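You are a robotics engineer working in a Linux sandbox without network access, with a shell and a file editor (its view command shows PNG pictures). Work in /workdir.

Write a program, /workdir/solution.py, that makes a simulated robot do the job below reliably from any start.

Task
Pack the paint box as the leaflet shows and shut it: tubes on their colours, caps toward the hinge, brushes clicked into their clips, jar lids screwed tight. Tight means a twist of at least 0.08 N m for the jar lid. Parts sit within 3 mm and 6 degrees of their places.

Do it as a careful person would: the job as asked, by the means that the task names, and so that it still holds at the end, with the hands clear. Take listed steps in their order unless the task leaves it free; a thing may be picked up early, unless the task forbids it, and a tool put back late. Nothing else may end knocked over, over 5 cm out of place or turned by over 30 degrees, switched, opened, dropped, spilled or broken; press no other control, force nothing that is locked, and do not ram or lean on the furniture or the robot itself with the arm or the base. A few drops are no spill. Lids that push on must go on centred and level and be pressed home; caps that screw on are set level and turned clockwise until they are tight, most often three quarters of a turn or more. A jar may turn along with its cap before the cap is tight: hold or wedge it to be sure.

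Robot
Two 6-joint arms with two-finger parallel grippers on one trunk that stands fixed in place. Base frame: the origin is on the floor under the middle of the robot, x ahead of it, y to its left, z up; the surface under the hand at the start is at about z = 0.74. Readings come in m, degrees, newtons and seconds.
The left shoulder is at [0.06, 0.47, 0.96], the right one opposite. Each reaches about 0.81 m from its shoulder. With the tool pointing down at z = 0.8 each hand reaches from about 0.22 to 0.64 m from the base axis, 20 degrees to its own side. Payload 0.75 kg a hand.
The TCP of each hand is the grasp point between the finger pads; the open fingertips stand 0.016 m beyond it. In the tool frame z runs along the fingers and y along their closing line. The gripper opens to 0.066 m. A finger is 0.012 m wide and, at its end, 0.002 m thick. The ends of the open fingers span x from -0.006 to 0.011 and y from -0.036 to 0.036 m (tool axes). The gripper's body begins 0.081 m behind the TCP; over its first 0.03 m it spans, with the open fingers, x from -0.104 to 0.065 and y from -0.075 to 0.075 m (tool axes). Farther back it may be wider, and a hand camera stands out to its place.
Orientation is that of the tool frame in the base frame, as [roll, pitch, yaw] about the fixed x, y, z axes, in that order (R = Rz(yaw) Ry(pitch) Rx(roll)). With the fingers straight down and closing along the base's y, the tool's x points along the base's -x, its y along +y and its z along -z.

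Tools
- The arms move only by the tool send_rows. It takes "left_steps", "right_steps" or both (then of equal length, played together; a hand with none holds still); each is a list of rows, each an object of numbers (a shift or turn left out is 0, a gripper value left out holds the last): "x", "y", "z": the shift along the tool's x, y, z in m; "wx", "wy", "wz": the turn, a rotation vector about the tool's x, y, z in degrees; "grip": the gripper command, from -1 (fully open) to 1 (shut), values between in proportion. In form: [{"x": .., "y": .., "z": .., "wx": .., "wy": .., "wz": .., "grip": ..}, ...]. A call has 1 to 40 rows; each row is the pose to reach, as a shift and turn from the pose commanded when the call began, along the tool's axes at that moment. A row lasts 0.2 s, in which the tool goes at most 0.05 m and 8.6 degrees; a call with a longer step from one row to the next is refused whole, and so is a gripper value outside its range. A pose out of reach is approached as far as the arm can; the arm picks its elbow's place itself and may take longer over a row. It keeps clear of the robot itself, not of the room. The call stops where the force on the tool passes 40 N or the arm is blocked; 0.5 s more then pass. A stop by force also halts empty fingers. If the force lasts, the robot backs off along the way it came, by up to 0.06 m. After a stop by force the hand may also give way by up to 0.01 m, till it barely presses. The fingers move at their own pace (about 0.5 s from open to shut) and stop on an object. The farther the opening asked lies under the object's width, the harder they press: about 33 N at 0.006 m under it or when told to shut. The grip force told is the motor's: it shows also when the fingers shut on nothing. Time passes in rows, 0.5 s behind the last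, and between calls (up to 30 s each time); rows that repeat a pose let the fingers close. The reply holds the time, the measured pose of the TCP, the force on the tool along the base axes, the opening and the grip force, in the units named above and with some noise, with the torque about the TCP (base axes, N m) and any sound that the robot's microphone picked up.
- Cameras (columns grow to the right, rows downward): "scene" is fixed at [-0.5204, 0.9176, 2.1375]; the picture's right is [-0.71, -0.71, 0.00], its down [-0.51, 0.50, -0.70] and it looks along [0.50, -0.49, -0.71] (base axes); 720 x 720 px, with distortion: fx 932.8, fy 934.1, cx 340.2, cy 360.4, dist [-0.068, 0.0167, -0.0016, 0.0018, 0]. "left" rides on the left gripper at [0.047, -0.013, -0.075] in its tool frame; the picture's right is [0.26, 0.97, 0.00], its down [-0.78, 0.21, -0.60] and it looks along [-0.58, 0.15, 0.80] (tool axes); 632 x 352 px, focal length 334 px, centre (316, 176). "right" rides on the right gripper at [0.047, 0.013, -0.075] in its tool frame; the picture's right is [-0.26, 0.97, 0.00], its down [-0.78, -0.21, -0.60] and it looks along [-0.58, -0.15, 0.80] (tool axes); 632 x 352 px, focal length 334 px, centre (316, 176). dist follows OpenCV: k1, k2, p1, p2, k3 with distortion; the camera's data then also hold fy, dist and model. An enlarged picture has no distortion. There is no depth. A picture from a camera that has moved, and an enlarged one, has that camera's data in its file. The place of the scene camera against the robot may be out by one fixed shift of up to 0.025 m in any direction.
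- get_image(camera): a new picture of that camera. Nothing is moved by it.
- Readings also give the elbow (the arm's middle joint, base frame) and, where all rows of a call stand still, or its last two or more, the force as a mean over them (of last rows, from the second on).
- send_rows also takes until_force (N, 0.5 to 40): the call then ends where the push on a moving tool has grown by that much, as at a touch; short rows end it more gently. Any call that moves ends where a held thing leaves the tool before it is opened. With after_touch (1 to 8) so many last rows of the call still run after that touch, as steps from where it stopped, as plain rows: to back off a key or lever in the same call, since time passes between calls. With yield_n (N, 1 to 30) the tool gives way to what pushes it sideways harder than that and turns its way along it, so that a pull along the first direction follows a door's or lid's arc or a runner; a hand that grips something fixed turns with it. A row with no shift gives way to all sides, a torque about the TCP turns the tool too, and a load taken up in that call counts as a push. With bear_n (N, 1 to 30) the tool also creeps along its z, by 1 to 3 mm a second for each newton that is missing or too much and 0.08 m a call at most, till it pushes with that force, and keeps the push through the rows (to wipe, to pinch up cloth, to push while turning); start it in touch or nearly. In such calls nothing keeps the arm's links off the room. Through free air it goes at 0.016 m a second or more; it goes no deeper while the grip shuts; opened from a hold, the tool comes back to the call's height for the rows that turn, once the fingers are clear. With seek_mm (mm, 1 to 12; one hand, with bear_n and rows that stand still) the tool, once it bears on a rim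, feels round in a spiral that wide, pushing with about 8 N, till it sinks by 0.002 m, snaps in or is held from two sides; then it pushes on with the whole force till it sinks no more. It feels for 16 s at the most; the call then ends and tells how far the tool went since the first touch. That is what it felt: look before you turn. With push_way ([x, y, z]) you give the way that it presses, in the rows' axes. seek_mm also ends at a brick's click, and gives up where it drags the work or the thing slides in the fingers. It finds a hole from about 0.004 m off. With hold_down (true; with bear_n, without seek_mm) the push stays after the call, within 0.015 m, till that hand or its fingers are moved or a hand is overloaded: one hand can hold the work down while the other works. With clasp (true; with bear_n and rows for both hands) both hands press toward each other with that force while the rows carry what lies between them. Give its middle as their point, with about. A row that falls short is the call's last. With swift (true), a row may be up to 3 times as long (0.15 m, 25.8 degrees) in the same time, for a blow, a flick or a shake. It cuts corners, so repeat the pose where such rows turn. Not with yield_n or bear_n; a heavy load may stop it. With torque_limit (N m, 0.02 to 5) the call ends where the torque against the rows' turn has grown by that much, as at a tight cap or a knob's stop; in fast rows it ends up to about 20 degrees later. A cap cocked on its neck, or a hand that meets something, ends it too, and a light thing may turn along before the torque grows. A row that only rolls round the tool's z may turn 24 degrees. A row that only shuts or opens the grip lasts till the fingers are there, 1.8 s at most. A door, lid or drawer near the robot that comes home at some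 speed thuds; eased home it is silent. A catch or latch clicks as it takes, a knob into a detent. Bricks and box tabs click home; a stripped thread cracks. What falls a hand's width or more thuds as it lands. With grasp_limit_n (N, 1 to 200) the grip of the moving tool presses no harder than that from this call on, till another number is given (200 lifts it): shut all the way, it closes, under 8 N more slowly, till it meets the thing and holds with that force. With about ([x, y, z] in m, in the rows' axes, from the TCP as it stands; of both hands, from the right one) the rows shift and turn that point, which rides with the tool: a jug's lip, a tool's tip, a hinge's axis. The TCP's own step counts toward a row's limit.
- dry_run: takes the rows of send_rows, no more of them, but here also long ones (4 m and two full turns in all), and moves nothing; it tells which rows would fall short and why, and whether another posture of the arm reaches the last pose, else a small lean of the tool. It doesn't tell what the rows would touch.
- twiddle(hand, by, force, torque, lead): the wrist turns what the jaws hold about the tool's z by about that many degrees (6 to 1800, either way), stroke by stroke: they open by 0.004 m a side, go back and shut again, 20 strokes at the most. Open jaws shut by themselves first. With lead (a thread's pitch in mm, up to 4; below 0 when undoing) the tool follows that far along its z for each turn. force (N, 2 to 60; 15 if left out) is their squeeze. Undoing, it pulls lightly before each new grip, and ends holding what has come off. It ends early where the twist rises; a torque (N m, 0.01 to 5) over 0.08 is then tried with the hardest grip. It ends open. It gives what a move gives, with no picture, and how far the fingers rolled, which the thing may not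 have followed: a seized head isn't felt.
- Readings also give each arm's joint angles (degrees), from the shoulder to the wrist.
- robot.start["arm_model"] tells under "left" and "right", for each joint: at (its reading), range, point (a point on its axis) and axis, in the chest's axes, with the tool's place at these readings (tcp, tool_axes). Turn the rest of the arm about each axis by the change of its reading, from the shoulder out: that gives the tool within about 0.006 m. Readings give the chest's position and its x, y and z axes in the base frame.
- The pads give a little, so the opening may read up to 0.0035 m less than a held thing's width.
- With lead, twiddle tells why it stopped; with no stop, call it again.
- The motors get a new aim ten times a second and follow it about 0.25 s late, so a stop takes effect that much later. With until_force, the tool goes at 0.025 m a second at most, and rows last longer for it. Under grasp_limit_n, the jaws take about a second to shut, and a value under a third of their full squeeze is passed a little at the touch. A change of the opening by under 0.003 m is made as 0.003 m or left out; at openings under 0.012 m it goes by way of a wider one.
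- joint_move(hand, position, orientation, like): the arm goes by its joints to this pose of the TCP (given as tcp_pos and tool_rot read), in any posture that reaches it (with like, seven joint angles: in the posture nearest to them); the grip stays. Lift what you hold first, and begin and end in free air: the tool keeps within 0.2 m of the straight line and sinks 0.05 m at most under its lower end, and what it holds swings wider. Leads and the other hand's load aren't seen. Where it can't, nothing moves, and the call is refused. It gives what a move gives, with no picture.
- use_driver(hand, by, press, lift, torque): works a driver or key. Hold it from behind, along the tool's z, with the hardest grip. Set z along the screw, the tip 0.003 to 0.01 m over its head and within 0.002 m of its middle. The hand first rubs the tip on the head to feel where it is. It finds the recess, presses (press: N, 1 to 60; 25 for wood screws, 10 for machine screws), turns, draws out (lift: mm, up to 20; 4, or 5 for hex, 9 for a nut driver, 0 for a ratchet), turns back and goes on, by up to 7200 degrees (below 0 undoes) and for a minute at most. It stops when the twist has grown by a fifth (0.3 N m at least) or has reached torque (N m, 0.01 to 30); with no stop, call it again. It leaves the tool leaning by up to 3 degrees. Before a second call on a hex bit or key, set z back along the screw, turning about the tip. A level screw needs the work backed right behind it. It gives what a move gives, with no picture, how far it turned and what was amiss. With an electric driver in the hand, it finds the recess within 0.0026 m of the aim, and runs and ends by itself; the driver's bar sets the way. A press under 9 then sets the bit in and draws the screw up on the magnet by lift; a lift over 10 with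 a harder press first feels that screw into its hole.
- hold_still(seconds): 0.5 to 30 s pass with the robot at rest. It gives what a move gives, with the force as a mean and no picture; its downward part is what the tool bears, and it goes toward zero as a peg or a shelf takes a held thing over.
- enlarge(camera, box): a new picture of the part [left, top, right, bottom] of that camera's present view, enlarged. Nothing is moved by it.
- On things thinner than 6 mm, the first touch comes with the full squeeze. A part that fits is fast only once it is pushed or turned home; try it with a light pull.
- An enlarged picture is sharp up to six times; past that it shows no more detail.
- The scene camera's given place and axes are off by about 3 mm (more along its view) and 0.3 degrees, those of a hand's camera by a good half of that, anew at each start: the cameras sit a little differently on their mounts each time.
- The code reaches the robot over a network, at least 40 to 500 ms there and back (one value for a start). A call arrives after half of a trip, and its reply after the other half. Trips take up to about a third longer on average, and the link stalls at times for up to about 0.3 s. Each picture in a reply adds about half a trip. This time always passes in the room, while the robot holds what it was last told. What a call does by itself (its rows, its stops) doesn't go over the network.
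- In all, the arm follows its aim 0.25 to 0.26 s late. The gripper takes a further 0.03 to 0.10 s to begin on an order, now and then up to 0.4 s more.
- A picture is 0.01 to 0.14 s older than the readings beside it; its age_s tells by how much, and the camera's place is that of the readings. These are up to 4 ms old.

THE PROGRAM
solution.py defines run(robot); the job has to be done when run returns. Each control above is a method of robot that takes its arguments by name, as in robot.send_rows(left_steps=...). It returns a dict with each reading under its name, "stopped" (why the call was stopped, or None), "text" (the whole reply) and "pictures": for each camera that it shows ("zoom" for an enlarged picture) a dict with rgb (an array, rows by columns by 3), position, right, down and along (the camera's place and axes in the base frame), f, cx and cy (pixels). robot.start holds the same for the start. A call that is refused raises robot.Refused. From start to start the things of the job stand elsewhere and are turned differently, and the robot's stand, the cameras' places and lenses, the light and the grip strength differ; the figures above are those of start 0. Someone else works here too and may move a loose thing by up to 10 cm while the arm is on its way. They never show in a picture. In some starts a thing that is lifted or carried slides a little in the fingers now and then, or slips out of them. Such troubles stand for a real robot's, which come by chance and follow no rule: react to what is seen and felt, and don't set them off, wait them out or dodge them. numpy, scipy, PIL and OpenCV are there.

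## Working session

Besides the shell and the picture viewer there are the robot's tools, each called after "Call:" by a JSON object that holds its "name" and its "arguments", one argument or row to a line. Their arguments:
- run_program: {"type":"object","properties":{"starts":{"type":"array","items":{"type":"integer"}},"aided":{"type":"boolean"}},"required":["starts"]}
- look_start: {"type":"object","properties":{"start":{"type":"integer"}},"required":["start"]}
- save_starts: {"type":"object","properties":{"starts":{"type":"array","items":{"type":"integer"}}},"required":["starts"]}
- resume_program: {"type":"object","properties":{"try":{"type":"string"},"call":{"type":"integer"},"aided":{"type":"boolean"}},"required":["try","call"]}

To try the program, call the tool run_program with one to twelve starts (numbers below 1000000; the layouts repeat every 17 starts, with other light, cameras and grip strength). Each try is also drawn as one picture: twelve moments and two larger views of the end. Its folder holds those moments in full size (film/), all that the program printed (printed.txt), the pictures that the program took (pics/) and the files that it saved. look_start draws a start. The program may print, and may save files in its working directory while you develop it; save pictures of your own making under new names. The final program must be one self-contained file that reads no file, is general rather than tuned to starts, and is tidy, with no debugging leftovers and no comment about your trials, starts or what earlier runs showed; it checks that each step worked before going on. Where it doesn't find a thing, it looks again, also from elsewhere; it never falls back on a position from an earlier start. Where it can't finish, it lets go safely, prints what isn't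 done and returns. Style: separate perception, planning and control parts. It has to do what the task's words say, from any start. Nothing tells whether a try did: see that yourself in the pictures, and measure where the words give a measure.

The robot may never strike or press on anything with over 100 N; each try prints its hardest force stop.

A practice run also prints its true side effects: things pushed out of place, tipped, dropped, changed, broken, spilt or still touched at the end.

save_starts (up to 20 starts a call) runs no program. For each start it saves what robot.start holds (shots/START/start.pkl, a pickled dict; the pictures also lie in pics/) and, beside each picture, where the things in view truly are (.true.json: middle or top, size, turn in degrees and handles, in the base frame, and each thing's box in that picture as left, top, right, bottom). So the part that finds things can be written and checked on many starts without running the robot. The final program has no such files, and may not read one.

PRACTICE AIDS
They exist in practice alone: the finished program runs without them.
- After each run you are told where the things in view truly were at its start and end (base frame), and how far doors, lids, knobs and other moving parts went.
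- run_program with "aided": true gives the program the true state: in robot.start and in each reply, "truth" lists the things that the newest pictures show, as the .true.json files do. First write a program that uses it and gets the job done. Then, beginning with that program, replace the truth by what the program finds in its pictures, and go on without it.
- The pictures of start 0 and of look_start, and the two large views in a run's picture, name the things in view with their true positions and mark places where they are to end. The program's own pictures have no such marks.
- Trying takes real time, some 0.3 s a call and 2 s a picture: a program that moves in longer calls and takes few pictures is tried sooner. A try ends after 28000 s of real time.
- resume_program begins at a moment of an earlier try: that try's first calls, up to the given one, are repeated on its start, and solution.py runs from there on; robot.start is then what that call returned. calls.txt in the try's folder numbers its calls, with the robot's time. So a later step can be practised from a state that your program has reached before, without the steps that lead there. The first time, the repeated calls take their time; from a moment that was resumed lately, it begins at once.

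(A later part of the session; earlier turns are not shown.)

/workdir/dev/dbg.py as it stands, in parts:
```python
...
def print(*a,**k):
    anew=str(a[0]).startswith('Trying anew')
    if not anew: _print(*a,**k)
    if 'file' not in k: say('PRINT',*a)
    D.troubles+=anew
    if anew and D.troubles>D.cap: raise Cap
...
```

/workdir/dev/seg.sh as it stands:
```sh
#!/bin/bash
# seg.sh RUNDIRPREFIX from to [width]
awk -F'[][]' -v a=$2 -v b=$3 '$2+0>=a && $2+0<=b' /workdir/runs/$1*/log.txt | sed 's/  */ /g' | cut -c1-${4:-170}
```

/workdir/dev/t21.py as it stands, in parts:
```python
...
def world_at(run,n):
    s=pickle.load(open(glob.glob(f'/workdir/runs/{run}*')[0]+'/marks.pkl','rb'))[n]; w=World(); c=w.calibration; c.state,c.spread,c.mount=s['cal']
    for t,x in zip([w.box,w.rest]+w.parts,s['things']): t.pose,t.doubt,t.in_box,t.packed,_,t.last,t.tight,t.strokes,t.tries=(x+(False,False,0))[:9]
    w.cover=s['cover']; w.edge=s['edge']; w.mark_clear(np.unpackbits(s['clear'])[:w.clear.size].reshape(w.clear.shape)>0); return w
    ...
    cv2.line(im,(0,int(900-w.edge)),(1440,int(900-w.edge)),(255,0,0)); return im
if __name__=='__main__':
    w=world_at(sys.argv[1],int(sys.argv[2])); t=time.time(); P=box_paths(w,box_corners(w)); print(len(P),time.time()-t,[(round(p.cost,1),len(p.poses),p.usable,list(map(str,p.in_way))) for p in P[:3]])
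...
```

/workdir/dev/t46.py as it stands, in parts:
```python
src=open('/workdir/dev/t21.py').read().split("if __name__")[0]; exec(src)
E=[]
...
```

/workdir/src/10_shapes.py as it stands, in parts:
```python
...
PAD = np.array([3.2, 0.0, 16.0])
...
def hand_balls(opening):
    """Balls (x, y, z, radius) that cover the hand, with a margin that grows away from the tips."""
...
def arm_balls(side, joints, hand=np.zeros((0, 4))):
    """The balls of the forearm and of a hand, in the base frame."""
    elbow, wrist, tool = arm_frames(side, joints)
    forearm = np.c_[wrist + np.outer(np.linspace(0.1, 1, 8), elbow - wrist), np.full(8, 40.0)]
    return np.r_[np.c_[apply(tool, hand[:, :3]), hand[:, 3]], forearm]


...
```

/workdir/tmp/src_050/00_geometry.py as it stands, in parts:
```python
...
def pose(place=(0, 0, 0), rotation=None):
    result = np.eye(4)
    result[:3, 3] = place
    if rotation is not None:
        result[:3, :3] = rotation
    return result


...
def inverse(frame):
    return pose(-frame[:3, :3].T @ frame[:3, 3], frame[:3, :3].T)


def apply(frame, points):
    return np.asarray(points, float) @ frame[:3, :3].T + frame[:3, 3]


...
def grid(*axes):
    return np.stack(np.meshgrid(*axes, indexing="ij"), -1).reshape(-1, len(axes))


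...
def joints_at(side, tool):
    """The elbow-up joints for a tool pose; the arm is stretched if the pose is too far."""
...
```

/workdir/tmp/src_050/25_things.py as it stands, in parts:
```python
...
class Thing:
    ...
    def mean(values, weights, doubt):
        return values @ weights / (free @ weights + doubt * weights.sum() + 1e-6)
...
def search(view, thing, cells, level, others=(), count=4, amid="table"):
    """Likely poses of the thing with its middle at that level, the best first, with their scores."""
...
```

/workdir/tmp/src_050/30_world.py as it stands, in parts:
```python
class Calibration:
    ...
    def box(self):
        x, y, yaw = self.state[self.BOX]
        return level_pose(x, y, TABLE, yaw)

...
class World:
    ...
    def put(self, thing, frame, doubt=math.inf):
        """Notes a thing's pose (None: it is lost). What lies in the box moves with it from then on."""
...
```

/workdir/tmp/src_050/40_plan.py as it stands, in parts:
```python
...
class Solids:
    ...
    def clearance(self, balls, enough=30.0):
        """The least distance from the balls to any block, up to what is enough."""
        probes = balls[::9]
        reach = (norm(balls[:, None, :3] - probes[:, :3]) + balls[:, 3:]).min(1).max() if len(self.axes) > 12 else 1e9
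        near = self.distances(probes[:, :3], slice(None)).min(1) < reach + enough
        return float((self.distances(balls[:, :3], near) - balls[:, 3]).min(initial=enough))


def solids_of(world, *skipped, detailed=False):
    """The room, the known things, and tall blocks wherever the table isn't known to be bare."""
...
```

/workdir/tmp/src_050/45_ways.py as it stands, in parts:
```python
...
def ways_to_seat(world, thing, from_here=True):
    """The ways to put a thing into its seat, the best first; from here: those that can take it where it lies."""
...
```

```bash
cd /workdir; dev/seg.sh 050_start77 150 227 190 | grep -v boxfit; dev/seg.sh 050_start77 376 395 190 | grep -v boxfit
```

```text
[152] held 0.80 246 [-0.2 0.2 -0.1 0. 0.1 -0.4] est [ 1.5 1.5 46.5 0.4] true [ 1.6 1.4 46.5 0. ] tilt 0
[155] settled [-0.6 0.1 -0.7] 0.1
[156] held 0.72 247 [ 0. 0. -0.2 0. 0. -0.1] est [ 0.3 -0.2 20.7 0.2] true [ 0.5 -0.6 21.5 0. ] tilt 0
[157] settled [-0.1 0.2 -0.7] 0.1
[158] height [ 1.1 -1.6 0.8]
[159] settled [-0.6 -0. -0.5] 0.2
[159] lowered True [-0.6 -0. 3.6]
[160] grip 26.8 -> 23.4
[161] released [-1.5 0.5 0.5 0. ] tilt 18
[164] ok white tube sup 0.91 n 89 col 0.69 sh 0.77 [336. 171.1 757.5] err [-2. 0.1 0.5 1.2] -30 None
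[166] ok white tube sup 0.92 n 134 col 0.69 sh 1.00 [336.5 171. 757.5] err [-1.5 0. 0.5 0.2] -30 -32.46194226357613
[168] ok white tube sup 0.85 n 117 col 0.71 sh 1.00 [336.9 171. 757.5] err [-1.1 -0. 0.5 0.2] -30 -32.45451024632437
[168] packed white tube False (array([-4.3, -1.1, 0. , 1.6]), -30) true [-3.5 -0.4 -0.5 1. ] tilt 30
[168] ===== pack white tube 1 t=328 real=595
[170] ok white tube sup 0.89 n 114 col 0.68 sh 1.00 [336.8 170.8 757.5] err [-1.2 -0.2 0.5 0.3] -30 -31.686029868953412
[170] ok white tube sup 0.89 n 114 col 0.68 sh 1.00 [336.8 170.8 757.5] err [-1.2 -0.2 0.5 0.3] -30 -31.677563185743683
[170] righting white tube
[174] settled [-0.3 0.2 -1.1] 0.3
[174] poised left (np.float64(-128.15911528804293), np.float64(-78.94902363616112), 15.5) tilt 0 [-52. 26. 111. 2. 41. 35.]
[178] settled [ 0.5 0.1 -0.2] 0.3
[179] height [0.6 0.6 1.4]
[180] height [0.7 0.8 0.9]
[182] pressed [-126.5 -23.2 26.8]
[182] height [0.5 1.5 0.3]
[185] ok white tube sup 0.80 n 123 col 0.80 sh 0.83 [339.5 166.2 757.5] err [-1.5 0.2 0.5 0.6] 0 -0.5798020609905615
[185] righted [ 1.6 2.4 -0.5 0. ] tilt 0
[187] ok white tube sup 0.82 n 159 col 0.82 sh 1.00 [339. 166.1 757.5] err [-2. 0.1 0.5 0.6] 0 0.19640214454871166
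[189] ok white tube sup 0.78 n 135 col 0.77 sh 1.00 [339. 166. 757.5] err [-2. -0. 0.5 0.6] 0 0.412734965610918
[189] packed white tube False (array([ 1.2, 2.4, -0. , 0.1]), 0) true [ 1.6 2.4 -0.5 0. ] tilt 0
[189] ===== pack white tube 2 t=370 real=653
[191] ok white tube sup 0.84 n 134 col 0.77 sh 1.00 [339.3 166.2 757.5] err [-1.7 0.2 0.5 0.6] 0 0.600614845194598
[191] ok white tube sup 0.84 n 134 col 0.77 sh 1.00 [339.3 166.2 757.5] err [-1.7 0.2 0.5 0.6] 0 0.600614845194598
[191] take white tube left [339.3 166.2 757.5] tilt 16 [-52. 38. 92. 10. 63. 120.]
[193] ok white tube sup 0.74 n 123 col 0.74 sh 0.84 [339. 166.5 757.5] err [-2. 0.5 0.5 0.8] 0 2.1793633435458393
[196] settled [ 0.7 0.7 -0.2] 0.2
[197] ok white tube sup 0.79 n 231 col 0.64 sh 0.90 [339.5 166.5 757.5] err [-1.5 0.5 0.5 0.6] 0 1.8594625819091055
[200] settled [ 1. -3.1 5.3] 0.7
[201] grip 0.0 -> 18.2
[202] ! send_rows ['stopped in row 5 (left hand): the held thing left the tool; the commanded pose is now the measured one']
[202] PRINT Trying anew: stopped in row 5 (left hand): the held thing left the tool; the commanded pose is now the measured one.
[202] recover path, step=max(step, 25), **options) ~~~~~~~~~~~^^^^^^^^^^^^^^^^^^^^^^^^^^^^^^^^^^^^^ File "solution.py", line 2229, in follow reply = self.send(aims + aims[-1:], opening, **op
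[203] grip 8.0 -> 8.0
[207] ===== pack white tube 3 t=402 real=695
[209] seek_in_box white tube True [-1.5 0.2 -2.1 0.3]
[211] take white tube left [345.7 169.2 757.5] tilt 29 [-53. 47. 78. 16. 80. -63.]
[213] ok white tube sup 0.63 n 68 col 0.69 sh 0.53 [347.2 171. 755.8] err [ 6.2 2. -1.2 2.4] 0 None
[216] settled [ 0.8 -0.5 1.1] 0.2
[217] ok white tube sup 0.96 n 98 col 0.70 sh 0.51 [340.2 170.8 755.7] err [-0.8 1.8 -1.3 -0. ] 0 None
[220] settled [ 5.5 -7.1 10.2] 1.9
[221] grip 0.0 -> 6.1
[221] PRINT Trying anew: the hand has missed the white tube.
[221] recover Traceback (most recent call last): File "solution.py", line 3077, in g r=f(s,*a,**k) File "solution.py", line 2769, in pack self.take(way) ~~~~~~~~~^^^^^ File "solution.py", li
[222] ! send_rows ["left hand out of reach, approached as far as the arm can: row 1 (row 1: the arm can't take that pose from this posture; short by 0.0 m and 3.0 degrees)"]
[222] PRINT recover failed OutOfReach('a pose was out of reach') pening, **({} if force is None else {"grasp_limit_n": force})) ~~~~~~~~~^^^^^^^^^^^^^^^^^^^^^^^^^^^^^^^^^^^^^^^^^^^^^^^^^^^^^
[222] recover Traceback (most recent call last): File "solution.py", line 3077, in g r=f(s,*a,**k) File "solution.py", line 2769, in pack self.take(way) ~~~~~~~~~^^^^^ File "solution.py", li
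[223] grip 22.1 -> 22.1
[227] ===== pack yellow tube 0 t=444 real=754
[227] take yellow tube left [371.7 275. 749.3] tilt 0 [-32. 26. 118. 0. 37. -25.]
[376] ok green tube sup 0.95 n 196 col 0.86 sh 0.83 [344. -27.9 757.5] err [0. 1.1 0.5 0.4] 0 6.808897069348153
[376] packed green tube True (array([ 0.4, -0.5, -0. , 0.1]), 0) true [ 0.6 -0.5 -0.5 0. ] tilt 0
[376] ===== pack white tube 0 t=682 real=1129
[378] righting white tube
[384] settled [ 1. -0.2 0.6] 0.4
[384] poised left (np.float64(-127.49974602442585), np.float64(-77.922613384342), 15.5) tilt 0 [-51. 26. 111. 2. 41. 36.]
[387] settled [-0.6 0.1 0.5] 0.3
[388] height [ 4. -2.2 2.7]
[389] height [ 3.6 -1.7 -0.1]
[390] pressed [-123.3 -20.5 26.2]
[390] height [ 3.3 -1.6 -0.3]
[393] ok white tube sup 0.74 n 117 col 0.74 sh 0.61 [338.8 172.4 757.5] err [-1.2 0.4 1.5 0.4] 0 -2.795547464451704
[393] righted [-2.4 2.5 -1.5 0. ] tilt 2
[395] ok white tube sup 0.81 n 160 col 0.79 sh 1.00 [338.3 171.3 757.5] err [-1.7 -0.7 1.5 0.5] 0 -4.13320273289312
[395] packed white tube True (array([-0.9, 1.9, -0. , 0.2]), 0) true [-2.4 2.5 -1.5 0. ] tilt 2
[395] ===== pack red brush 0 t=713 real=1176
[395] take red brush right [ 493.1 -251.2 755.5] tilt 26 [19. 56. 60. 18. 84. 20.]
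```

```bash
cd /workdir; grep -n "white" runs/050_start78/log.txt | cut -c1-170 | head -50; dev/seg.sh 050_start78 887 921 170 
```

```text
30:[42]   surveyed edge 232.0 box [513.6  21.7] white tube:12 yellow tube:6 orange tube:12 red tube:12 purple tube:12 blue tube:12 green tube:12 red brush:12 blue brush:1
31:[42] ===== pack white tube 0 t=153 real=230
32:[42]   aside white tube
33:[42]   take white tube left [499.7 259.4 749.3] tilt 0 [-26.  41.  87.   0.  52. 144.]
34:[44]      ok white tube sup 0.95 n 123 col 0.81 sh 0.57 [496.5 256.8 749.3] err [ 1.5 -2.2  0.3 -0.6] 0 1.1331727717859987
35:[44]      ok white tube sup 0.95 n 123 col 0.81 sh 0.57 [496.5 256.8 749.3] err [ 1.5 -2.2  0.3 -0.6] 0 1.14095063218814
37:[48]      ok white tube sup 0.88 n 152 col 0.80 sh 0.60 [496.1 256.4 749.3] err [ 1.1 -2.6  0.3 -0.6] 0 2.1434361043074106
43:[60]      ok white tube sup 0.97 n 118 col 0.81 sh 0.54 [430.7 339.3 749.3] err [ 1.7 -1.7  0.3  0. ] 0 3.1380035858667763
144:[166]   take white tube left [430.7 339.3 749.3] tilt 16 [-27.  34. 103.  18.  52. 141.]
145:[168]      ok white tube sup 0.93 n 163 col 0.76 sh 0.88 [428.8 339.5 749.3] err [-0.2 -1.5  0.3  0.4] 0 2.0330223002828003
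147:[170]      ok white tube sup 0.86 n 225 col 0.74 sh 0.91 [429.  339.4 749.4] err [ 0.  -1.6  0.4  0.3] 0 1.8371296233049863
163:[188]      ok white tube sup 0.84 n 119 col 0.78 sh 0.82 [324.2 186.4 757.5] err [ 1.2 -2.6  0.5  0.1] 0 1.8624078172857192
165:[190]      ok white tube sup 0.94 n 161 col 0.76 sh 1.00 [323.7 186.3 757.5] err [ 0.7 -2.7  0.5  0.2] 0 0.8405293921224892
166:[190]   packed white tube True (array([ 0.8,  1.6, -0. ,  0.2]), 0) true [ 1.   3.1 -0.5  0. ] tilt 0
800:[893]      ok white tube sup 0.92 n 90 col 0.75 sh 0.70 [323.4 186.8 757.5] err [ 0.4 -3.2  0.5  0.2] 0 None
804:[898]      ok white tube sup 0.98 n 179 col 0.85 sh 1.00 [323.2 187.8 757.6] err [ 0.2 -2.2  0.6 -0.2] 0 1.293127911004784
806:      white tube False [ 0.8  1.6 -0.   0.2] true [ 0.6  1.9 -0.5  1. ] tilt 0 
821:[898] ===== pack white tube 0 t=1727 real=2613
823:[900]   take white tube left [323.4 187.7 757.5] tilt 16 [-52.  34. 100.  11.  59. 121.]
825:[903]      ok white tube sup 0.81 n 108 col 0.72 sh 0.83 [321.8 188.1 757.5] err [-1.2 -1.9  0.5  0.1] 0 1.459239835500542
828:[907]      ok white tube sup 0.78 n 191 col 0.68 sh 0.89 [321.9 188.2 757.5] err [-1.1 -1.8  0.5  0. ] 0 2.904554399734373
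836:[917] ===== pack white tube 1 t=1771 real=2654
838:[919]   seek_in_box white tube True [-1.5 -1.8  4.5 -0.1]
840:[921]   packed white tube True (array([ 0.3,  0.4, -0. , -0.8]), 0) true [ 0.6  1.9 -0.5  0. ] tilt 0
845:[926]      ok white tube sup 0.93 n 98 col 0.73 sh 0.70 [323.5 186.7 757.5] err [ 0.5 -3.3  0.5  0.2] 0 None
849:[931]      ok white tube sup 0.97 n 178 col 0.84 sh 1.00 [323.5 187.8 757.5] err [ 0.5 -2.2  0.5  0. ] 0 0.9469105688969555
851:      white tube False [ 0.3  0.4 -0.  -0.8] true [ 0.6  1.9 -0.5  0. ] tilt 0 
866:[931] ===== pack white tube 0 t=1820 real=2695
868:[933]   take white tube left [323.5 188.  757.5] tilt 16 [-52.  34. 100.  12.  59. 122.]
870:[936]      ok white tube sup 0.80 n 119 col 0.72 sh 0.85 [322.3 188.2 757.5] err [-0.7 -1.8  0.5  0.4] 0 3.448190085575842
873:[938]      ok white tube sup 0.80 n 210 col 0.69 sh 0.91 [322.4 188.1 757.5] err [-0.6 -1.9  0.5  0.1] 0 2.798325846223355
881:[948] ===== pack white tube 1 t=1860 real=2728
883:[950]   seek_in_box white tube True [-1.4 -2.1  4.2  0.5]
885:[952]   packed white tube True (array([-0.2,  0.7,  0. , -0.2]), 0) true [-0.4  1.9 -0.5  0. ] tilt 0
890:[957]      ok white tube sup 0.93 n 99 col 0.76 sh 0.67 [324.  187.3 757.5] err [ 1.  -3.7  0.5  0.8] 0 None
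894:[962]      ok white tube sup 0.98 n 179 col 0.85 sh 1.00 [323.3 188.2 757.5] err [ 0.3 -2.8  0.5  0.6] 0 0.7772987523898298
896:      white tube False [-0.2  0.7  0.  -0.2] true [-0.4  1.9 -0.5  0. ] tilt 0 
911:[965] PRINT Not done: the white tube is not in its place; the box is not shut.
[887] boxfit right 0.95 552 [ 0.1 0. 0.3 -0.3 0.2 -0. ] err [ 1.2 -1.5 0.3 0.7]
[887] is_down True 1.00 [116.8 -13.9 41.4] [-0.9 1.3 -5.5 0. ] tilt 0
[887] screwed True [-0.9 1.3 -5.5 0. ] tilt 0
[887] ===== inspect t=1682 real=2579
[888] boxfit None 0.93 454 [-0.2 -0. 1.4 -0.1 0.2 -0.3] err [ 1.2 -1.3 1.4 0.5]
[891] boxfit left 0.93 609 [ 0. -0.8 -0.3 0. 0.1 -0.1] err [ 0.4 -1.5 -0.3 0.7]
[893] boxfit left 0.92 450 [-0. 1.6 -0.1 0.1 0.3 0.3] err [ 2.8 -1.5 -0.1 1.1]
[893] ok white tube sup 0.92 n 90 col 0.75 sh 0.70 [323.4 186.8 757.5] err [ 0.4 -3.2 0.5 0.2] 0 None
[893] ok yellow tube sup 0.87 n 203 col 0.55 sh 0.86 [322.2 155.5 757.5] err [ 1.2 -2.5 0.5 0.7] 0 None
[896] boxfit right 0.97 575 [ 0.4 -0.2 0.2 -0.1 0.1 -0. ] err [ 1.1 -2. 0.2 0.7]
[898] boxfit right 0.96 368 [-0.2 -0. 1.2 -0. -0. -0.2] err [ 1.2 -1.4 1.2 0.6]
[898] ok white tube sup 0.98 n 179 col 0.85 sh 1.00 [323.2 187.8 757.6] err [ 0.2 -2.2 0.6 -0.2] 0 1.293127911004784
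[898] inspected 
[898] ===== pack white tube 0 t=1727 real=2613
[900] boxfit right 0.98 808 [ 0.1 0.2 0.7 0. -0. -0.1] err [ 1.5 -1.6 0.7 0.7]
[900] take white tube left [323.4 187.7 757.5] tilt 16 [-52. 34. 100. 11. 59. 121.]
[903] boxfit left 0.91 572 [-0.6 -1.1 -0.3 0. 0.1 -0.1] err [ 0.2 -0.9 -0.3 0.6]
[903] ok white tube sup 0.81 n 108 col 0.72 sh 0.83 [321.8 188.1 757.5] err [-1.2 -1.9 0.5 0.1] 0 1.459239835500542
[906] settled [-0.3 -0.9 1.2] 0.3
[907] boxfit left 0.94 431 [-0.7 -0.7 -0.3 0.1 0.1 -0.1] err [ 0.5 -0.8 -0.3 0.6]
[907] ok white tube sup 0.78 n 191 col 0.68 sh 0.89 [321.9 188.2 757.5] err [-1.1 -1.8 0.5 0. ] 0 2.904554399734373
[910] settled [ 0.4 -2.6 2.9] 0.5
[911] grip 0.0 -> 18.9
[912] ! send_rows ['stopped in row 5 (left hand): the held thing left the tool; the commanded pose is now the measured one']
[912] PRINT Trying anew: stopped in row 5 (left hand): the held thing left the tool; the commanded pose is now the measured one.
[912] recover path, step=max(step, 25), **options) ~~~~~~~~~~~^^^^^^^^^^^^^^^^^^^^^^^^^^^^^^^^^^^^^ File "solution.py", line 2229, in follow reply = self.send(aims + aims
[913] grip 8.0 -> 8.0
[917] boxfit None 0.96 477 [ 0.3 0.3 1.1 0.2 0.1 -0.5] err [ 1.4 -1.7 1.1 0.3]
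[917] ===== pack white tube 1 t=1771 real=2654
[919] boxfit left 0.93 609 [-0.4 -0.8 -0.4 0.1 0.1 -0.2] err [ 0.3 -0.9 -0.4 0.6]
[919] seek_in_box white tube True [-1.5 -1.8 4.5 -0.1]
[921] boxfit left 0.98 359 [-1.1 -1.4 -2.8 -0.1 0.2 -0.1] err [-0.2 -0.2 -2.8 0.7]
[921] packed white tube True (array([ 0.3, 0.4, -0. , -0.8]), 0) true [ 0.6 1.9 -0.5 0. ] tilt 0
[921] ===== inspect t=1782 real=2665
```

```bash
cd /workdir; grep -n "TUBE_PLAY\|MANY_TRIES" src/*.py | head -5; grep -n "def tube_shape" -A22 src/*.py | head -50; cat > dev/t47.py <<'EOF'
import re,glob,numpy as np,collections
F=lambda s:np.array([float(x) for x in re.findall(r'-?\d+\.?\d*',s)])
rows=collections.defaultdict(list); takes=[]
for d in sorted(glob.glob('/workdir/runs/04[3-9]*')+glob.glob('/workdir/runs/050*')):
    try: L=open(d+'/log.txt').read().splitlines()
    except: continue
    last=None;cur=None
    for i,l in enumerate(L):
        if 'righting' in l: last='flat'
        m=re.search(r'take (\w+ ?\w*) (left|right) \[(.*?)\] tilt (\d+)',l)
        if m: last='ins'; cur=[d[-11:],m[1],F(m[3])[2],int(m[4]),None]
        if cur and 'settled' in l: cur[4]=F(l.split('settled')[1])[:3]
        if cur and 'grip 0.0 ->' in l:
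            bad=any('PRINT Trying' in x for x in L[i:i+4]); takes.append(cur+[float(l.split('->')[1]),bad,l[:6]]); cur=None
        m=re.search(r'packed (\w+) tube (True|False) \(array\(\[(.*?)\]\), (-?\d+)\) true \[(.*?)\] tilt (\d+)',l)
        if m and last and int(m[6])<3: rows[(m[1]=='white',last)].append(np.r_[F(m[3])[[0,1,3]],F(m[5])[[0,1,3]]]); last=None
np.set_printoptions(precision=2,suppress=True,linewidth=200)
for k,v in rows.items():
    v=np.array(v); v=v[np.abs(v[:,3:5]).max(1)<6]; print(k,len(v),'est',v[:,:3].mean(0),v[:,:3].std(0),'true',v[:,3:].mean(0),v[:,3:].std(0),'diff sd',(v[:,:3]-v[:,3:]).std(0),'>2.5:',(np.hypot(v[:,3],v[:,4])>2.5).sum(),'est>2.1',(np.hypot(v[:,0],v[:,1]+.25)>2.1).sum())
print(len(takes))
for t in takes:
    if t[4] is not None and (t[4][2]>1.6 or t[6]): print(*t)
EOF
python3 dev/t47.py
```

```text
src/10_shapes.py:16:TUBE_PLAY = (-2.4, 3.0)
src/30_world.py:197:MANY_TRIES = 13
src/30_world.py:208:    distance, angle, tilt = (2.6, 4.5, 6) if thing.tries < MANY_TRIES else (3.2, 6, 181)
src/30_world.py:210:        y = np.clip(y + 0.25, *TUBE_PLAY)
src/45_ways.py:135:    if thing.kind == "tube" and thing.tries >= MANY_TRIES:
src/10_shapes.py:113:def tube_shape(colour):
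src/10_shapes.py-114-    return Shape([block((-13.3, 13.3), (-49, -44), (-0.8, 0.8), "metal"),
src/10_shapes.py-115-                  round_piece(1, ((-44, 13.3, 1.0), (-38.7, 12.6, 2.5)), "white"),
src/10_shapes.py-116-                  round_piece(1, ((-38.7, 12.6, 2.5), (-10, 9.8, 8.4)), colour),
src/10_shapes.py-117-                  round_piece(1, ((-10, 9.8, 8.4), (-1.3, 9.5, 9.5)), "white"),
src/10_shapes.py-118-                  round_piece(1, ((-1.3, 9.5, 9.5), (30, 9.5, 9.5)), colour),
src/10_shapes.py-119-                  round_piece(1, ((30, 9.5, 9.5), (35, 4.5, 4.5)), "metal"),
src/10_shapes.py-120-                  round_piece(1, ((36.5, 7, 7), (49, 6, 6)), colour),
src/10_shapes.py-121-                  block((-4.5, 4.5), (6, 28.5), (8, 9.6), "print")])
src/10_shapes.py-122-
src/10_shapes.py-123-
src/10_shapes.py-124-def resting(level, roll):
src/10_shapes.py-125-    """A tube's pose when it has rolled so far from a level pose; on edge, its flat end props it up."""
src/10_shapes.py-126-    prop = max(0.0, 13.3 * abs(math.sin(math.radians(roll))) - 9.3)
src/10_shapes.py-127-    return rolled(level @ pose(0.38 * prop * Z, turn(-0.725 * prop * X)), roll)
src/10_shapes.py-128-
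src/10_shapes.py-129-
src/10_shapes.py-130-def brush_shape(colour):
src/10_shapes.py-131-    r = BRUSH_RADIUS[colour]
src/10_shapes.py-132-    return Shape([round_piece(0, ((-105, 0.55 * r, 0.55 * r), (-52.5, r, r), (52, r, r)), colour, 16),
src/10_shapes.py-133-                  round_piece(0, ((52, r, r), (82.3, 0.9 * r, 0.9 * r)), "metal", 16),
src/10_shapes.py-134-                  round_piece(0, ((82.3, 0.85 * r, 0.85 * r), (104.3, 0.55 * r, 0.55 * r)), "bristle", 16)])
src/10_shapes.py-135-
(True, 'ins') 27 est [-0.1  -0.09 -0.01] [0.8  0.91 0.85] true [0.36 0.12 0.11] [0.78 1.32 1.07] diff sd [0.45 1.   0.48] >2.5: 3 est>2.1 1
(False, 'ins') 150 est [ 0.04 -0.28 -0.28] [0.99 0.95 0.8 ] true [ 0.26 -0.   -0.3 ] [0.88 1.03 0.82] diff sd [0.68 0.58 0.66] >2.5: 6 est>2.1 6
(False, 'flat') 3 est [0.  1.5 0.3] [0.71 0.45 0.37] true [0.07 1.27 0.  ] [0.53 0.52 0.  ] diff sd [0.34 0.4  0.37] >2.5: 0 est>2.1 1
(True, 'flat') 36 est [ 3.45  2.09 -2.48] [1.49 0.23 0.98] true [ 3.04  2.58 -2.42] [1.45 1.09 1.09] diff sd [0.52 1.15 0.43] >2.5: 36 est>2.1 36
472
043_start52 purple tube 749.3 0 [ 0.9 -0.8  0.5] 20.6 True [209] 
043_start55 white tube 749.3 16 [ 0.9 -0.1 -0.2] 20.7 True [63]  
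043_start56 blue tube 757.5 0 [0.7 1.3 2. ] 20.8 False [303] 
043_start58 white tube 757.5 16 [ 0.6 -1.7  4.6] 18.7 True [189] 
043_start65 white tube 757.5 16 [ 0.6 -1.8  0.3] 24.7 True [224] 
043_start65 red tube 749.3 0 [ 0.5  0.9 -0.5] 20.8 True [308] 
043_start66 jar 758.0 25 [ 0.4  0.8 -0.7] 33.2 True [533] 
045_start51 red tube 749.3 120 [1.  1.5 2.1] 18.2 False [239] 
046_start65 white tube 757.5 16 [ 0.4 -1.7 -0.3] 25.0 True [224] 
046_start65 white tube 757.5 25 [-0.8 -1.6  0.7] 24.6 True [280] 
047_start65 white tube 757.5 8 [-0.7  0.2 -0.6] 23.8 True [225] 
047_start65 white tube 757.5 8 [-1.5 -0.9 -6.9] 25.1 True [242] 
050_start69 white tube 757.5 29 [ 0.6 -5.4  8.1] 19.7 False [152] 
050_start69 white tube 757.5 59 [-0.1 -5.2  6.6] 18.5 False [186] 
050_start69 white tube 757.5 22 [ 1.2 -1.3  2.4] 20.2 False [424] 
050_start71 blue tube 749.3 0 [ 0.1 -0.2 -0.1] 20.8 True [71]  
050_start71 blue tube 749.3 0 [ 0.1 -0.7  0.6] 20.8 True [271] 
050_start71 green tube 749.3 0 [ 1.  -1.3  0.7] 20.6 True [316] 
050_start73 white tube 757.5 59 [ 0.7 -1.7  3. ] 18.2 False [185] 
050_start76 white tube 749.3 44 [ 0.2 -0.2  1.7] 19.8 False [206] 
050_start77 white tube 757.5 16 [ 1.  -3.1  5.3] 18.2 True [201] 
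050_start77 white tube 757.5 29 [ 5.5 -7.1 10.2] 6.1 True [221] 
050_start77 red tube 749.3 0 [ 2.6 -0.7  1.8] 20.5 False [285] 
050_start77 white tube 757.5 25 [ 1.  -2.2  3.9] 19.8 False [896] 
050_start78 white tube 757.5 16 [ 0.4 -2.6  2.9] 18.9 True [911] 
050_start78 white tube 757.5 16 [ 1.2 -2.9  5. ] 19.1 True [942] 
050_start83 blue brush 765.5 0 [ 2.1 -1.9  4.1] 0.0 True [379] 
050_start83 blue brush 765.5 8 [-0.1  0.1  2.1] 7.8 False [396] 
050_start83 black brush 766.5 8 [-0.2 -0.2  2. ] 9.7 False [523] 
050_start84 white tube 749.3 16 [1.5 0.3 1.6] 19.2 True [179] 
050_start84 blue tube 749.3 0 [ 0.5 -0.9 -0.4] 20.7 True [390] 
050_start84 green tube 749.3 0 [ 1.7 -0.2  1.1] 17.4 True [460] 
```

```bash
cd /workdir; sed -n 420,506p src/45_ways.py; sed -n 1,30p src/10_shapes.py; grep -n "def box_shape\|^BOX" -A24 src/10_shapes.py | sed -n 1,40p; grep -n "packed yellow\|packed purple" runs/050_start69/log.txt | cut -c1-150; cat dev/ed.py
```

```text
    One toward the shoulder is the worst: that joint would have to turn back against its friction."""
    half, solids, options = thing.shape.half, solids_of(world, thing, detailed=True), []
    for sx, sy in itertools.product((-1, 1), (-1, 1)):
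        corner, tilt = half * (sx, sy, -1), np.degrees(2.5 * np.array([-sy / half[1], sx / half[0], 0]))
        tools = [tool @ held @ pose(corner + (-sx * off, -sy * off, POCKET_TOP - FLOOR + height), turn(share * tilt))
                 @ pose(-corner) @ inverse(held) for off, height, share in TIPPING]
        cost = strain(side, tools[2:], hand_balls(2 * abs(held[1, :3]) @ half), solids, 9)
        inward = unit((tool @ held)[:2, :2] @ (sx, sy)) @ unit((SHOULDER[side] - tool[:3, 3])[:2])
        options.append((cost + angle_between(tools[0][:3, 2], -Z) / 10 + 16 * max(inward, 0) ** 2, tools))
    cost, tools = min(options, key=first_of)
    if cost == math.inf:
        raise Trouble(f"the arm can't tilt the {thing}")
    return tools


FIRST_SPIN, LAST_SPIN = -158.0, 154.0


def plan_screwing(world, lid):
    """The hand and the grasp, with the wrist wound back, that turn a lid on its jar by the wrist alone."""
    solids, frame, options = solids_of(world, lid, detailed=True), over_jar(world, lid), []
    for side in SIDES:
        spin = joints_at(side, frame @ tool_on((0, 0, 0), 0, 0))[5]
        grasps = [Grasp(tool_on((0, 0, 0), 0.5, spin - goal) @ pose(2 * X), 34, 48, 0)
                  for goal in np.linspace(FIRST_SPIN, LAST_SPIN, 9)]
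        tools = [backed(frame @ grasps[0].tool, BACK)] + [frame @ grasp.tool for grasp in grasps]
        cost = strain(side, tools, hand_balls(40), solids) + norm(frame[:3, 3] - SHOULDER[side]) / 30
        options.append((cost, side, grasps[0]))
    cost, side, grasp = min(options, key=first_of)
    if cost == math.inf:
        raise Trouble("no hand can turn the lid there")
    return side, grasp


# As the lid comes down one finger bears its side edge. Each step has the lid's angle, how far that
# fingertip reaches past the edge, the opening, and the gap between the edge and that finger.
SHUTTING = ((105, -45, 62, 18), (105, -15, 62, 18), (105, 17, 62, 18), (105, 17, 38, 7), (97, 16, 38, 0),
            (86, 16, 38, 0), (75, 16, 40, 0), (64, 16, 46, 0), (50, 16, 56, 0), (35, 16, 60, 0), (20, 16, 62, 0),
            (11, 15, 62, 0), (6.5, 12, 62, 0), (3.4, 9, 62, 0), (2, 6, 62, 0), (1.1, 3.5, 62, 0),
            (0.6, 1, 62, 0), (0.4, -2, 62, 0), (0.4, -7, 62, 0), (0.8, -45, 62, 0), (0.8, -95, 62, 0))


def shutting_tools(box, edge, radius, slant, flip):
    """The tool's poses for the steps that ease the lid down by its left (-1) or right (1) edge."""
    tools, along = [], box[:3, :3] @ turn(Y * edge * slant) @ -Z
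    for angle, reach, opening, play in SHUTTING:
        cover = box @ cover_at(angle)
        up = unit(np.cross(along, cover[:3, 1])) * -edge
        up *= np.sign(up @ cover[:3, 2])
        tips = apply(cover, (edge * BOX_HALF[0], HINGE[1] - radius, RIM)) + up * (opening / 2 - play) + along * reach
        tools.append(pose(tips, np.c_[np.cross(flip * up, along), flip * up, along]) @ pose(-PAD))
    return tools


def plan_touch(world, point, yaws, joints, *skipped):
    """The hand, now at these joints, and its pose in the box's frame, with shut fingers on a point from above."""
    def further_cost(option):
        side, tool = option[0], world.box.pose @ option[1]
        cost = strain(side, (backed(tool, BACK), backed(tool, 6)), hand_balls(0), solids)
        cost += max(0.0, 290 - tool[0, 3]) * (tool[0, 2] + 0.6) / 4 + norm(tool[:3, 3] - SHOULDER[side]) / 40
        return cost + joint_cost(joints[side], joints_at(side, tool)) / 30

    solids, tilts = solids_of(world, *skipped, detailed=True), both_ways(8, 16, 24)
    options = [((pitch / 12) ** 2 + (roll / 12) ** 2, (side, tool_on(point, 0, yaw, pitch, roll)))
               for side, yaw, pitch, roll in itertools.product(SIDES, yaws, tilts, tilts)]
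    for option in cheapest_first(options, further_cost):
        return option
    raise Trouble("no hand can press there")


def plan_shutting(world):
    """The hand and the choices for shutting_tools that suit the arm best."""
    bare, options = world.with_box_at(world.box.pose), []
    upper = hand_balls(WIDE)[hand_balls(WIDE)[:, 2] < -20]
    solids = {}
    for bare.cover, *_ in SHUTTING:
        solids[bare.cover] = solids_of(bare, detailed=True)
    for side, *choice in itertools.product(SIDES, (-1, 1), (195, 175, 150), (45, 38, 52), (1, -1)):
        joints = np.array([joints_at(side, tool) for tool in shutting_tools(world.box.pose, *choice)])
        range_left = min(map(joint_room, joints))
        if range_left > 0 and np.abs(np.diff(joints, axis=0)).max() < 60:
            room = min(solids[angle].clearance(arm_balls(side, each, upper), 8.0)
                       for (angle, *_), each in zip(SHUTTING, joints))
            options.append((min(range_left, 10) + 2 * room + choice[1] / 10 - abs(choice[2] - 45) / 4, side, choice))
    if not options:
        raise Trouble("no hand can bring the lid down")
    return max(options, key=first_of)[1:]

# ======================================================================================
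# Shapes. The box's own frame lies under its middle: x toward the jars, y toward the hinge.
# A part's own frame lies in its middle; a tube's cap is at +y, a brush's bristles are at +x.
# ======================================================================================

COLOURS = {
    "table": (99, 121, 147), "wood": (200, 168, 126), "floor": (155, 127, 94), "brass": (145, 102, 32),
    "brown": (85, 58, 42), "white": (195, 195, 195), "yellow": (198, 172, 48), "orange": (188, 106, 44),
    "red": (168, 56, 52), "purple": (99, 60, 144), "blue": (56, 80, 168), "green": (49, 118, 81),
    "black": (54, 56, 59), "metal": (145, 145, 145), "amber": (152, 94, 41), "cream": (229, 214, 155),
    "teal": (38, 74, 86), "bristle": (198, 180, 143), "paper": (222, 222, 222), "print": (190, 190, 190)}
TUBE_COLOURS = ("white", "yellow", "orange", "red", "purple", "blue", "green")
BRUSH_RADIUS = {"red": 3.5, "blue": 4.5, "black": 5.5}
SLOT_X = -125.0 + 33.0 * np.arange(7)
TUBE_PLAY = (-2.4, 3.0)
RESTING_ROLLS = (0, 30, -30, 90, -90, 150, -150, 180)
TIPPED = pose(0.4 * Z, turn(10.5 * X))
CLIP_X = (-67.0, 13.0)
CLIP_Y = 26.1 + 27.0 * np.arange(3)
POCKETS = ((117.0, -67.0, 17.6), (117.0, -14.0, 17.6), (117.0, 55.0, 25.6))
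POCKETED = ("tin", "jar")
BOX_HALF = (148.0, 110.5)
FLOOR, DIVIDER_TOP, POCKET_TOP, RIM, REST_HEIGHT = 8.0, 17.0, 19.0, 36.0, 12.0
LID_TIGHT, THREAD_LENGTH, THREAD_PITCH = 41.8, 5.7, 3.0
HINGE = np.array([0.0, 111.3, RIM])
COVER_OPEN = 105.0
PAD = np.array([3.2, 0.0, 16.0])
WIDE = 66.0

23:BOX_HALF = (148.0, 110.5)
24-FLOOR, DIVIDER_TOP, POCKET_TOP, RIM, REST_HEIGHT = 8.0, 17.0, 19.0, 36.0, 12.0
25-LID_TIGHT, THREAD_LENGTH, THREAD_PITCH = 41.8, 5.7, 3.0
26-HINGE = np.array([0.0, 111.3, RIM])
27-COVER_OPEN = 105.0
28-PAD = np.array([3.2, 0.0, 16.0])
29-WIDE = 66.0
30-
31-
32-@dataclass(eq=False)
33-class Piece:
34-    """A convex piece of a thing, of one colour."""
35-    corners: np.ndarray
36-    colour: str
37-
38-
39-class Shape:
40-    """Convex pieces with their faces and edges."""
41-
42-    def __init__(self, pieces):
43-        self.pieces = pieces
44-        planes, self.first_plane, edges = [], [], []
45-        for piece in pieces:
46-            hull = ConvexHull(piece.corners)
47-            self.first_plane.append(sum(map(len, planes)))
--
158:BOX_SOLID = (walls(0, 0, 140, 102.5, 8, (0, RIM))
159-             + [block((-140, 140), (-102.5, 102.5), (0, FLOOR), "floor"),
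160-                block((-140, 89), (1.25, 6.25), (FLOOR, 22), "wood")]
161-             + [block((x + 15, x + 18), (-102.5, 1.25), (FLOOR, DIVIDER_TOP), "wood") for x in SLOT_X]
162-             + [wall for x, y, half in POCKETS for wall in walls(x, y, 17.6, half, 3, (FLOOR, POCKET_TOP))]
163-             + [block((x - 4, x + 4), (y - r - 2.3, y + r + 2.3), (FLOOR, 23 + r), "brass")
164-                for x in CLIP_X for y, r in zip(CLIP_Y, BRUSH_RADIUS.values())]
165-             + [block((-48, 48), (-132, -110.5), (14, 24), "brown")])
166:BOX = Shape(BOX_SOLID
167-            + [block((x - 10, x + 10), (-84.9, -19.9), (FLOOR, 8.35), c) for x, c in zip(SLOT_X, TUBE_COLOURS)]
168-            + [block((x - 11, x + 11), (1.25, 6.25), (22, 22.4), c) for x, c in zip(SLOT_X, TUBE_COLOURS)]
169-            + [block((-53, -1), (y - 5, y + 5), (FLOOR, 8.35), c) for y, c in zip(CLIP_Y, BRUSH_RADIUS)])
170-COVER = Shape(walls(0, 0, 140, 102.5, 8, (RIM, 56))
171-              + [block((-148, 148), (-110.5, 110.5), (54, 60), "wood"),
201:[253]   packed yellow tube True (array([ 1.7, -0. , -0. , -3.4]), 0) true [ 2.3 -0.1 -0.5 -4. ] tilt 0
273:[337]   packed purple tube True (array([ 1.7,  0.7, -0. , -3. ]), 0) true [ 2.4  1.4 -0.5 -4. ] tilt 0
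import glob
def rep(f,a,b,n=1):
    p=glob.glob(f'/workdir/src/{f}*.py')[0] if f[0].isdigit() else '/workdir/'+f; s=open(p).read()
    assert s.count(a)>=1,(f,a); assert n==0 or s.count(a)==n,(f,a,s.count(a)); open(p,'w').write(s.replace(a,b))
def cut(f,a,b,new):
    "replace from the start of a up to the start of b (None: the end)"
    p=glob.glob(f'/workdir/src/{f}*.py')[0] if f[0].isdigit() else '/workdir/'+f; s=open(p).read()
    assert s.count(a)==1,(f,a,s.count(a)); i=s.index(a); j=len(s) if b is None else s.index(b,i+1); open(p,'w').write(s[:i]+new+s[j:])
```

```bash
cd /workdir; cat > dev/t48.py <<'EOF'
src=open('/workdir/dev/t21.py').read().split("if __name__")[0]; exec(src)
np.set_printoptions(precision=1,suppress=True,linewidth=200)
for run,n in (('050_start77',189),('050_start78',898),('050_start77',207)):
    w=world_at(run,n); t=w.parts[0]
    if t.pose is None or n==207: w.put(t,w.box.pose@t.seat,3)
    S=solids_of(w,t,detailed=True); print(run,(inverse(t.seat)@t.in_box)[:3,3])
    for way in itertools.islice(ways_to_seat(w,t),14):
        g=way.grasp; tool=t.pose@g.tool; q=joints_at(way.side,tool); B=arm_balls(way.side,q,hand_balls(g.opening))
        c=np.array([S.clearance(b[None],3.0) for b in B]); k=c.argmin()
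        pads=apply(t.in_box@g.tool,grid((3.2,),(-g.opening/2,g.opening/2),PAD[2:]))-t.seat[:3,3]
        print(way.side,'axis',(t.in_box@g.tool)[:3,2].round(2)*57,'open %.1f cost %.1f room %.1f'%(g.opening,g.cost,c.min()),'at',apply(inverse(w.box.pose),B[k,:3])-t.seat[:3,3],'pads',pads[:,[0,2]].ravel())
EOF
python3 dev/t48.py; grep -n "FINGER_LINES" -B1 -A6 src/10_shapes.py | head -70; grep -n "def hand_balls" -A22 src/*.py
```

```text
050_start77 [ 1.2  2.4 -0. ]
left axis [-16.   -0.  -54.7] open 27.0 cost 1.3 room -0.9 at [-15.4  17.6  14. ] pads [-12.1   2.7  13.9  -4.8]
left axis [-16.   -0.  -54.7] open 27.0 cost 1.3 room -0.9 at [-15.4  18.6  14. ] pads [ 13.9  -4.8 -12.1   2.7]
left axis [-21.1  -0.  -53. ] open 27.0 cost 2.5 room -0.7 at [17.5 16.1 -4.4] pads [ 13.3  -6.  -11.7   4.1]
left axis [-21.1  -0.  -53. ] open 27.0 cost 2.5 room -0.7 at [17.5 16.2 -4.4] pads [-11.7   4.1  13.3  -6. ]
left axis [-21.1  12.  -51.9] open 27.0 cost 2.8 room -1.1 at [17.   4.3 -5.6] pads [-11.7   4.1  13.3  -6. ]
left axis [-21.1 -12.  -51.9] open 27.0 cost 2.8 room -1.1 at [17.  16.4 -5.6] pads [ 13.3  -6.  -11.7   4.1]
left axis [-21.1  12.  -51.9] open 27.0 cost 2.8 room -1.1 at [17.   4.3 -5.6] pads [ 13.3  -6.  -11.7   4.1]
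left axis [-21.1 -12.  -51.9] open 27.0 cost 2.8 room -1.1 at [17.  16.5 -5.6] pads [-11.7   4.1  13.3  -6. ]
left axis [-21.1  -0.  -53. ] open 27.0 cost 8.0 room -1.0 at [16.   5.7 -4.7] pads [-10.9   6.2  14.1  -4. ]
left axis [-21.1  -0.  -53. ] open 27.0 cost 8.0 room -1.0 at [16.   5.2 -4.7] pads [ 14.1  -4.  -10.9   6.2]
left axis [-27.4  -0.  -49.6] open 27.0 cost 4.3 room -1.3 at [16.8 16.1 -6.4] pads [ 12.5  -7.4 -11.1   5.7]
left axis [-27.4  -0.  -49.6] open 27.0 cost 4.3 room -1.3 at [16.8 16.2 -6.4] pads [-11.1   5.7  12.5  -7.4]
left axis [-27.4  -0.  -49.6] open 27.0 cost 9.8 room -0.4 at [15.3  4.6 -3. ] pads [-10.    7.6  13.6  -5.5]
left axis [-27.4  -0.  -49.6] open 27.0 cost 9.8 room -0.4 at [15.3  4.6 -3. ] pads [ 13.6  -5.5 -10.    7.6]
050_start78 [ 0.8  1.6 -0. ]
left axis [-16.   -0.  -54.7] open 27.0 cost 6.8 room -1.6 at [25.7  8.9  8.6] pads [-11.9   4.8  14.1  -2.6]
left axis [-16.   -0.  -54.7] open 27.0 cost 6.8 room -1.6 at [25.7  1.6  8.6] pads [ 14.1  -2.6 -11.9   4.8]
left axis [-16.   -0.  -54.7] open 24.0 cost 10.3 room -1.2 at [16.1  3.9 -2.4] pads [-11.    2.3  12.   -4.3]
left axis [-16.   -0.  -54.7] open 24.0 cost 10.3 room -1.2 at [16.1  3.8 -2.4] pads [ 12.   -4.3 -11.    2.3]
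left axis [-16.   -0.  -54.7] open 24.0 cost 15.8 room -1.2 at [24.2  8.9  9. ] pads [-10.4   4.4  12.7  -2.2]
left axis [-16.   -0.  -54.7] open 24.0 cost 15.8 room -1.2 at [24.3  1.6  9. ] pads [ 12.7  -2.2 -10.4   4.4]
left axis [-15.4 -12.  -53.6] open 24.0 cost 10.7 room -1.5 at [26.4 22.3  9. ] pads [-11.    2.4  12.1  -4.3]
left axis [-15.4  12.  -53.6] open 24.0 cost 10.7 room -1.5 at [26.5 -2.9  9. ] pads [ 12.1  -4.3 -11.    2.4]
left axis [-16.   -0.  -54.7] open 24.0 cost 20.8 room -0.1 at [15.1  4.4 -0.9] pads [13.2 -0.3 -9.9  6.3]
left axis [-16.   -0.  -54.7] open 24.0 cost 20.8 room -0.1 at [15.1  4.9 -0.9] pads [-9.9  6.3 13.2 -0.3]
left axis [-15.4 -12.  -53.6] open 24.0 cost 16.2 room -1.3 at [24.2 12.1  8.9] pads [-10.4   4.4  12.7  -2.2]
left axis [-15.4  12.  -53.6] open 24.0 cost 16.2 room -1.3 at [24.2  7.3  8.9] pads [ 12.7  -2.2 -10.4   4.4]
left axis [-15.4 -12.  -53.6] open 24.0 cost 10.7 room -1.9 at [26.3 24.6  8.5] pads [ 12.1  -4.3 -11.    2.4]
left axis [-15.4  12.  -53.6] open 24.0 cost 10.7 room -1.9 at [26.4 -5.2  8.5] pads [-11.    2.4  12.1  -4.3]
050_start77 [-0. -0.  0.]
left axis [-21.1   0.  -53. ] open 27.0 cost 2.5 room -1.5 at [16.3  2.2 -4.4] pads [ 12.1  -6.  -12.9   4.1]
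left axis [-21.1   0.  -53. ] open 27.0 cost 2.5 room -1.5 at [16.3  2.2 -4.4] pads [-12.9   4.1  12.1  -6. ]
left axis [-16.    0.  -54.7] open 27.0 cost 6.8 room -1.5 at [-16.   -0.2  16.2] pads [-12.7   4.8  13.3  -2.6]
left axis [-16.    0.  -54.7] open 27.0 cost 6.8 room -1.5 at [-16.    8.5  16.2] pads [ 13.3  -2.6 -12.7   4.8]
left axis [-21.1 -12.  -51.9] open 27.0 cost 2.8 room -1.5 at [16.3  8.4 -4.5] pads [ 12.2  -6.  -12.9   4.2]
left axis [-21.1  12.  -51.9] open 27.0 cost 2.8 room -1.5 at [16.3  7.6 -4.5] pads [-12.9   4.2  12.2  -6. ]
left axis [-21.1  12.  -51.9] open 27.0 cost 2.8 room -1.5 at [16.3  7.6 -4.5] pads [ 12.2  -6.  -12.9   4.2]
left axis [-21.1 -12.  -51.9] open 27.0 cost 2.8 room -1.5 at [16.3  8.4 -4.5] pads [-12.9   4.2  12.2  -6. ]
left axis [-27.4   0.  -49.6] open 27.0 cost 4.3 room -0.8 at [15.7  2.2 -6.4] pads [ 11.3  -7.4 -12.3   5.7]
left axis [-27.4   0.  -49.6] open 27.0 cost 4.3 room -0.8 at [15.7 13.8 -6.4] pads [-12.3   5.7  11.3  -7.4]
left axis [-21.1   0.  -53. ] open 27.0 cost 8.0 room -1.0 at [17.1  8.  -2.4] pads [-12.1   6.2  13.   -3.9]
left axis [-21.1   0.  -53. ] open 27.0 cost 8.0 room -1.0 at [17.1  8.  -2.4] pads [ 13.   -3.9 -12.1   6.2]
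left axis [-16.    0.  -54.7] open 27.0 cost 11.8 room -0.9 at [-15.4  16.2  18.1] pads [ 13.8  -0.7 -12.1   6.7]
left axis [-16.    0.  -54.7] open 27.0 cost 11.8 room -0.9 at [-15.4  -0.2  18.1] pads [-12.1   6.7  13.8  -0.7]
178-# y counts outward from the pad.
179:FINGER_LINES = np.array([[(8.44, 1.97, 16), (18.99, 24.38, -36)], [(-1.51, -0.05, 16), (-21.22, 5.32, -40)],
180-                         [(8.44, -0.04, 16.14), (-1.51, -0.04, 16.14)]])
181-FINGER_ROOT = np.array([(x, y, z) for y in (6, 38) for x, z in ((18, -38), (24, -42), (27, -50), (28, -66), (-34, -66))]
182-                       + [(-21, 6, -38), (-21, 24, -38)], float)
183-
184-
185-@functools.lru_cache(maxsize=200)
src/10_shapes.py:186:def hand_balls(opening):
src/10_shapes.py-187-    """Balls (x, y, z, radius) that cover the hand, with a margin that grows away from the tips."""
src/10_shapes.py-188-    balls = []
src/10_shapes.py-189-    for up in (0, 3, 6, 10, 14, 19, 25, 32, 40, 48, 56, 68, 80):
src/10_shapes.py-190-        xs = np.linspace(-1.5 - 0.352 * up, np.interp(up, (0, 52, 64), (8.4, 19, 30)), 3)
src/10_shapes.py-191-        for spread in (0.095 * up, np.interp(up, (0, 52, 62), (2, 24.4, 38))):
src/10_shapes.py-192-            balls += [(x, s * (opening / 2 + spread), PAD[2] - up, 0.05 * up) for x in xs for s in (-1, 1)]
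src/10_shapes.py-193-    balls += [(x, y, -89, 22) for x in (-20, 16) for y in (-61, -41, -20, 0, 20, 41, 61)]
src/10_shapes.py-194-    balls += [(50, y, -83, 22) for y in (-20, 0, 20)]
src/10_shapes.py-195-    balls += [(x, y, z, 24) for x in (-98, -76) for y in (-9, 9) for z in (-116, -130)]
src/10_shapes.py-196-    balls += [(-45, 0, -135, 28), (0, 0, -120, 40), (0, 0, -160, 40), (0, 0, -200, 40)]
src/10_shapes.py-197-    return np.array(balls, float)
src/10_shapes.py-198-
src/10_shapes.py-199-
src/10_shapes.py-200-def arm_balls(side, joints, hand=np.zeros((0, 4))):
src/10_shapes.py-201-    """The balls of the forearm and of a hand, in the base frame."""
src/10_shapes.py-202-    elbow, wrist, tool = arm_frames(side, joints)
src/10_shapes.py-203-    forearm = np.c_[wrist + np.outer(np.linspace(0.1, 1, 8), elbow - wrist), np.full(8, 40.0)]
src/10_shapes.py-204-    return np.r_[np.c_[apply(tool, hand[:, :3]), hand[:, 3]], forearm]
src/10_shapes.py-205-
src/10_shapes.py-206-
src/10_shapes.py-207-def whole_arm_balls(side, joints, opening):
src/10_shapes.py-208-    """Balls that cover an arm from its foot to its fingertips."""
```

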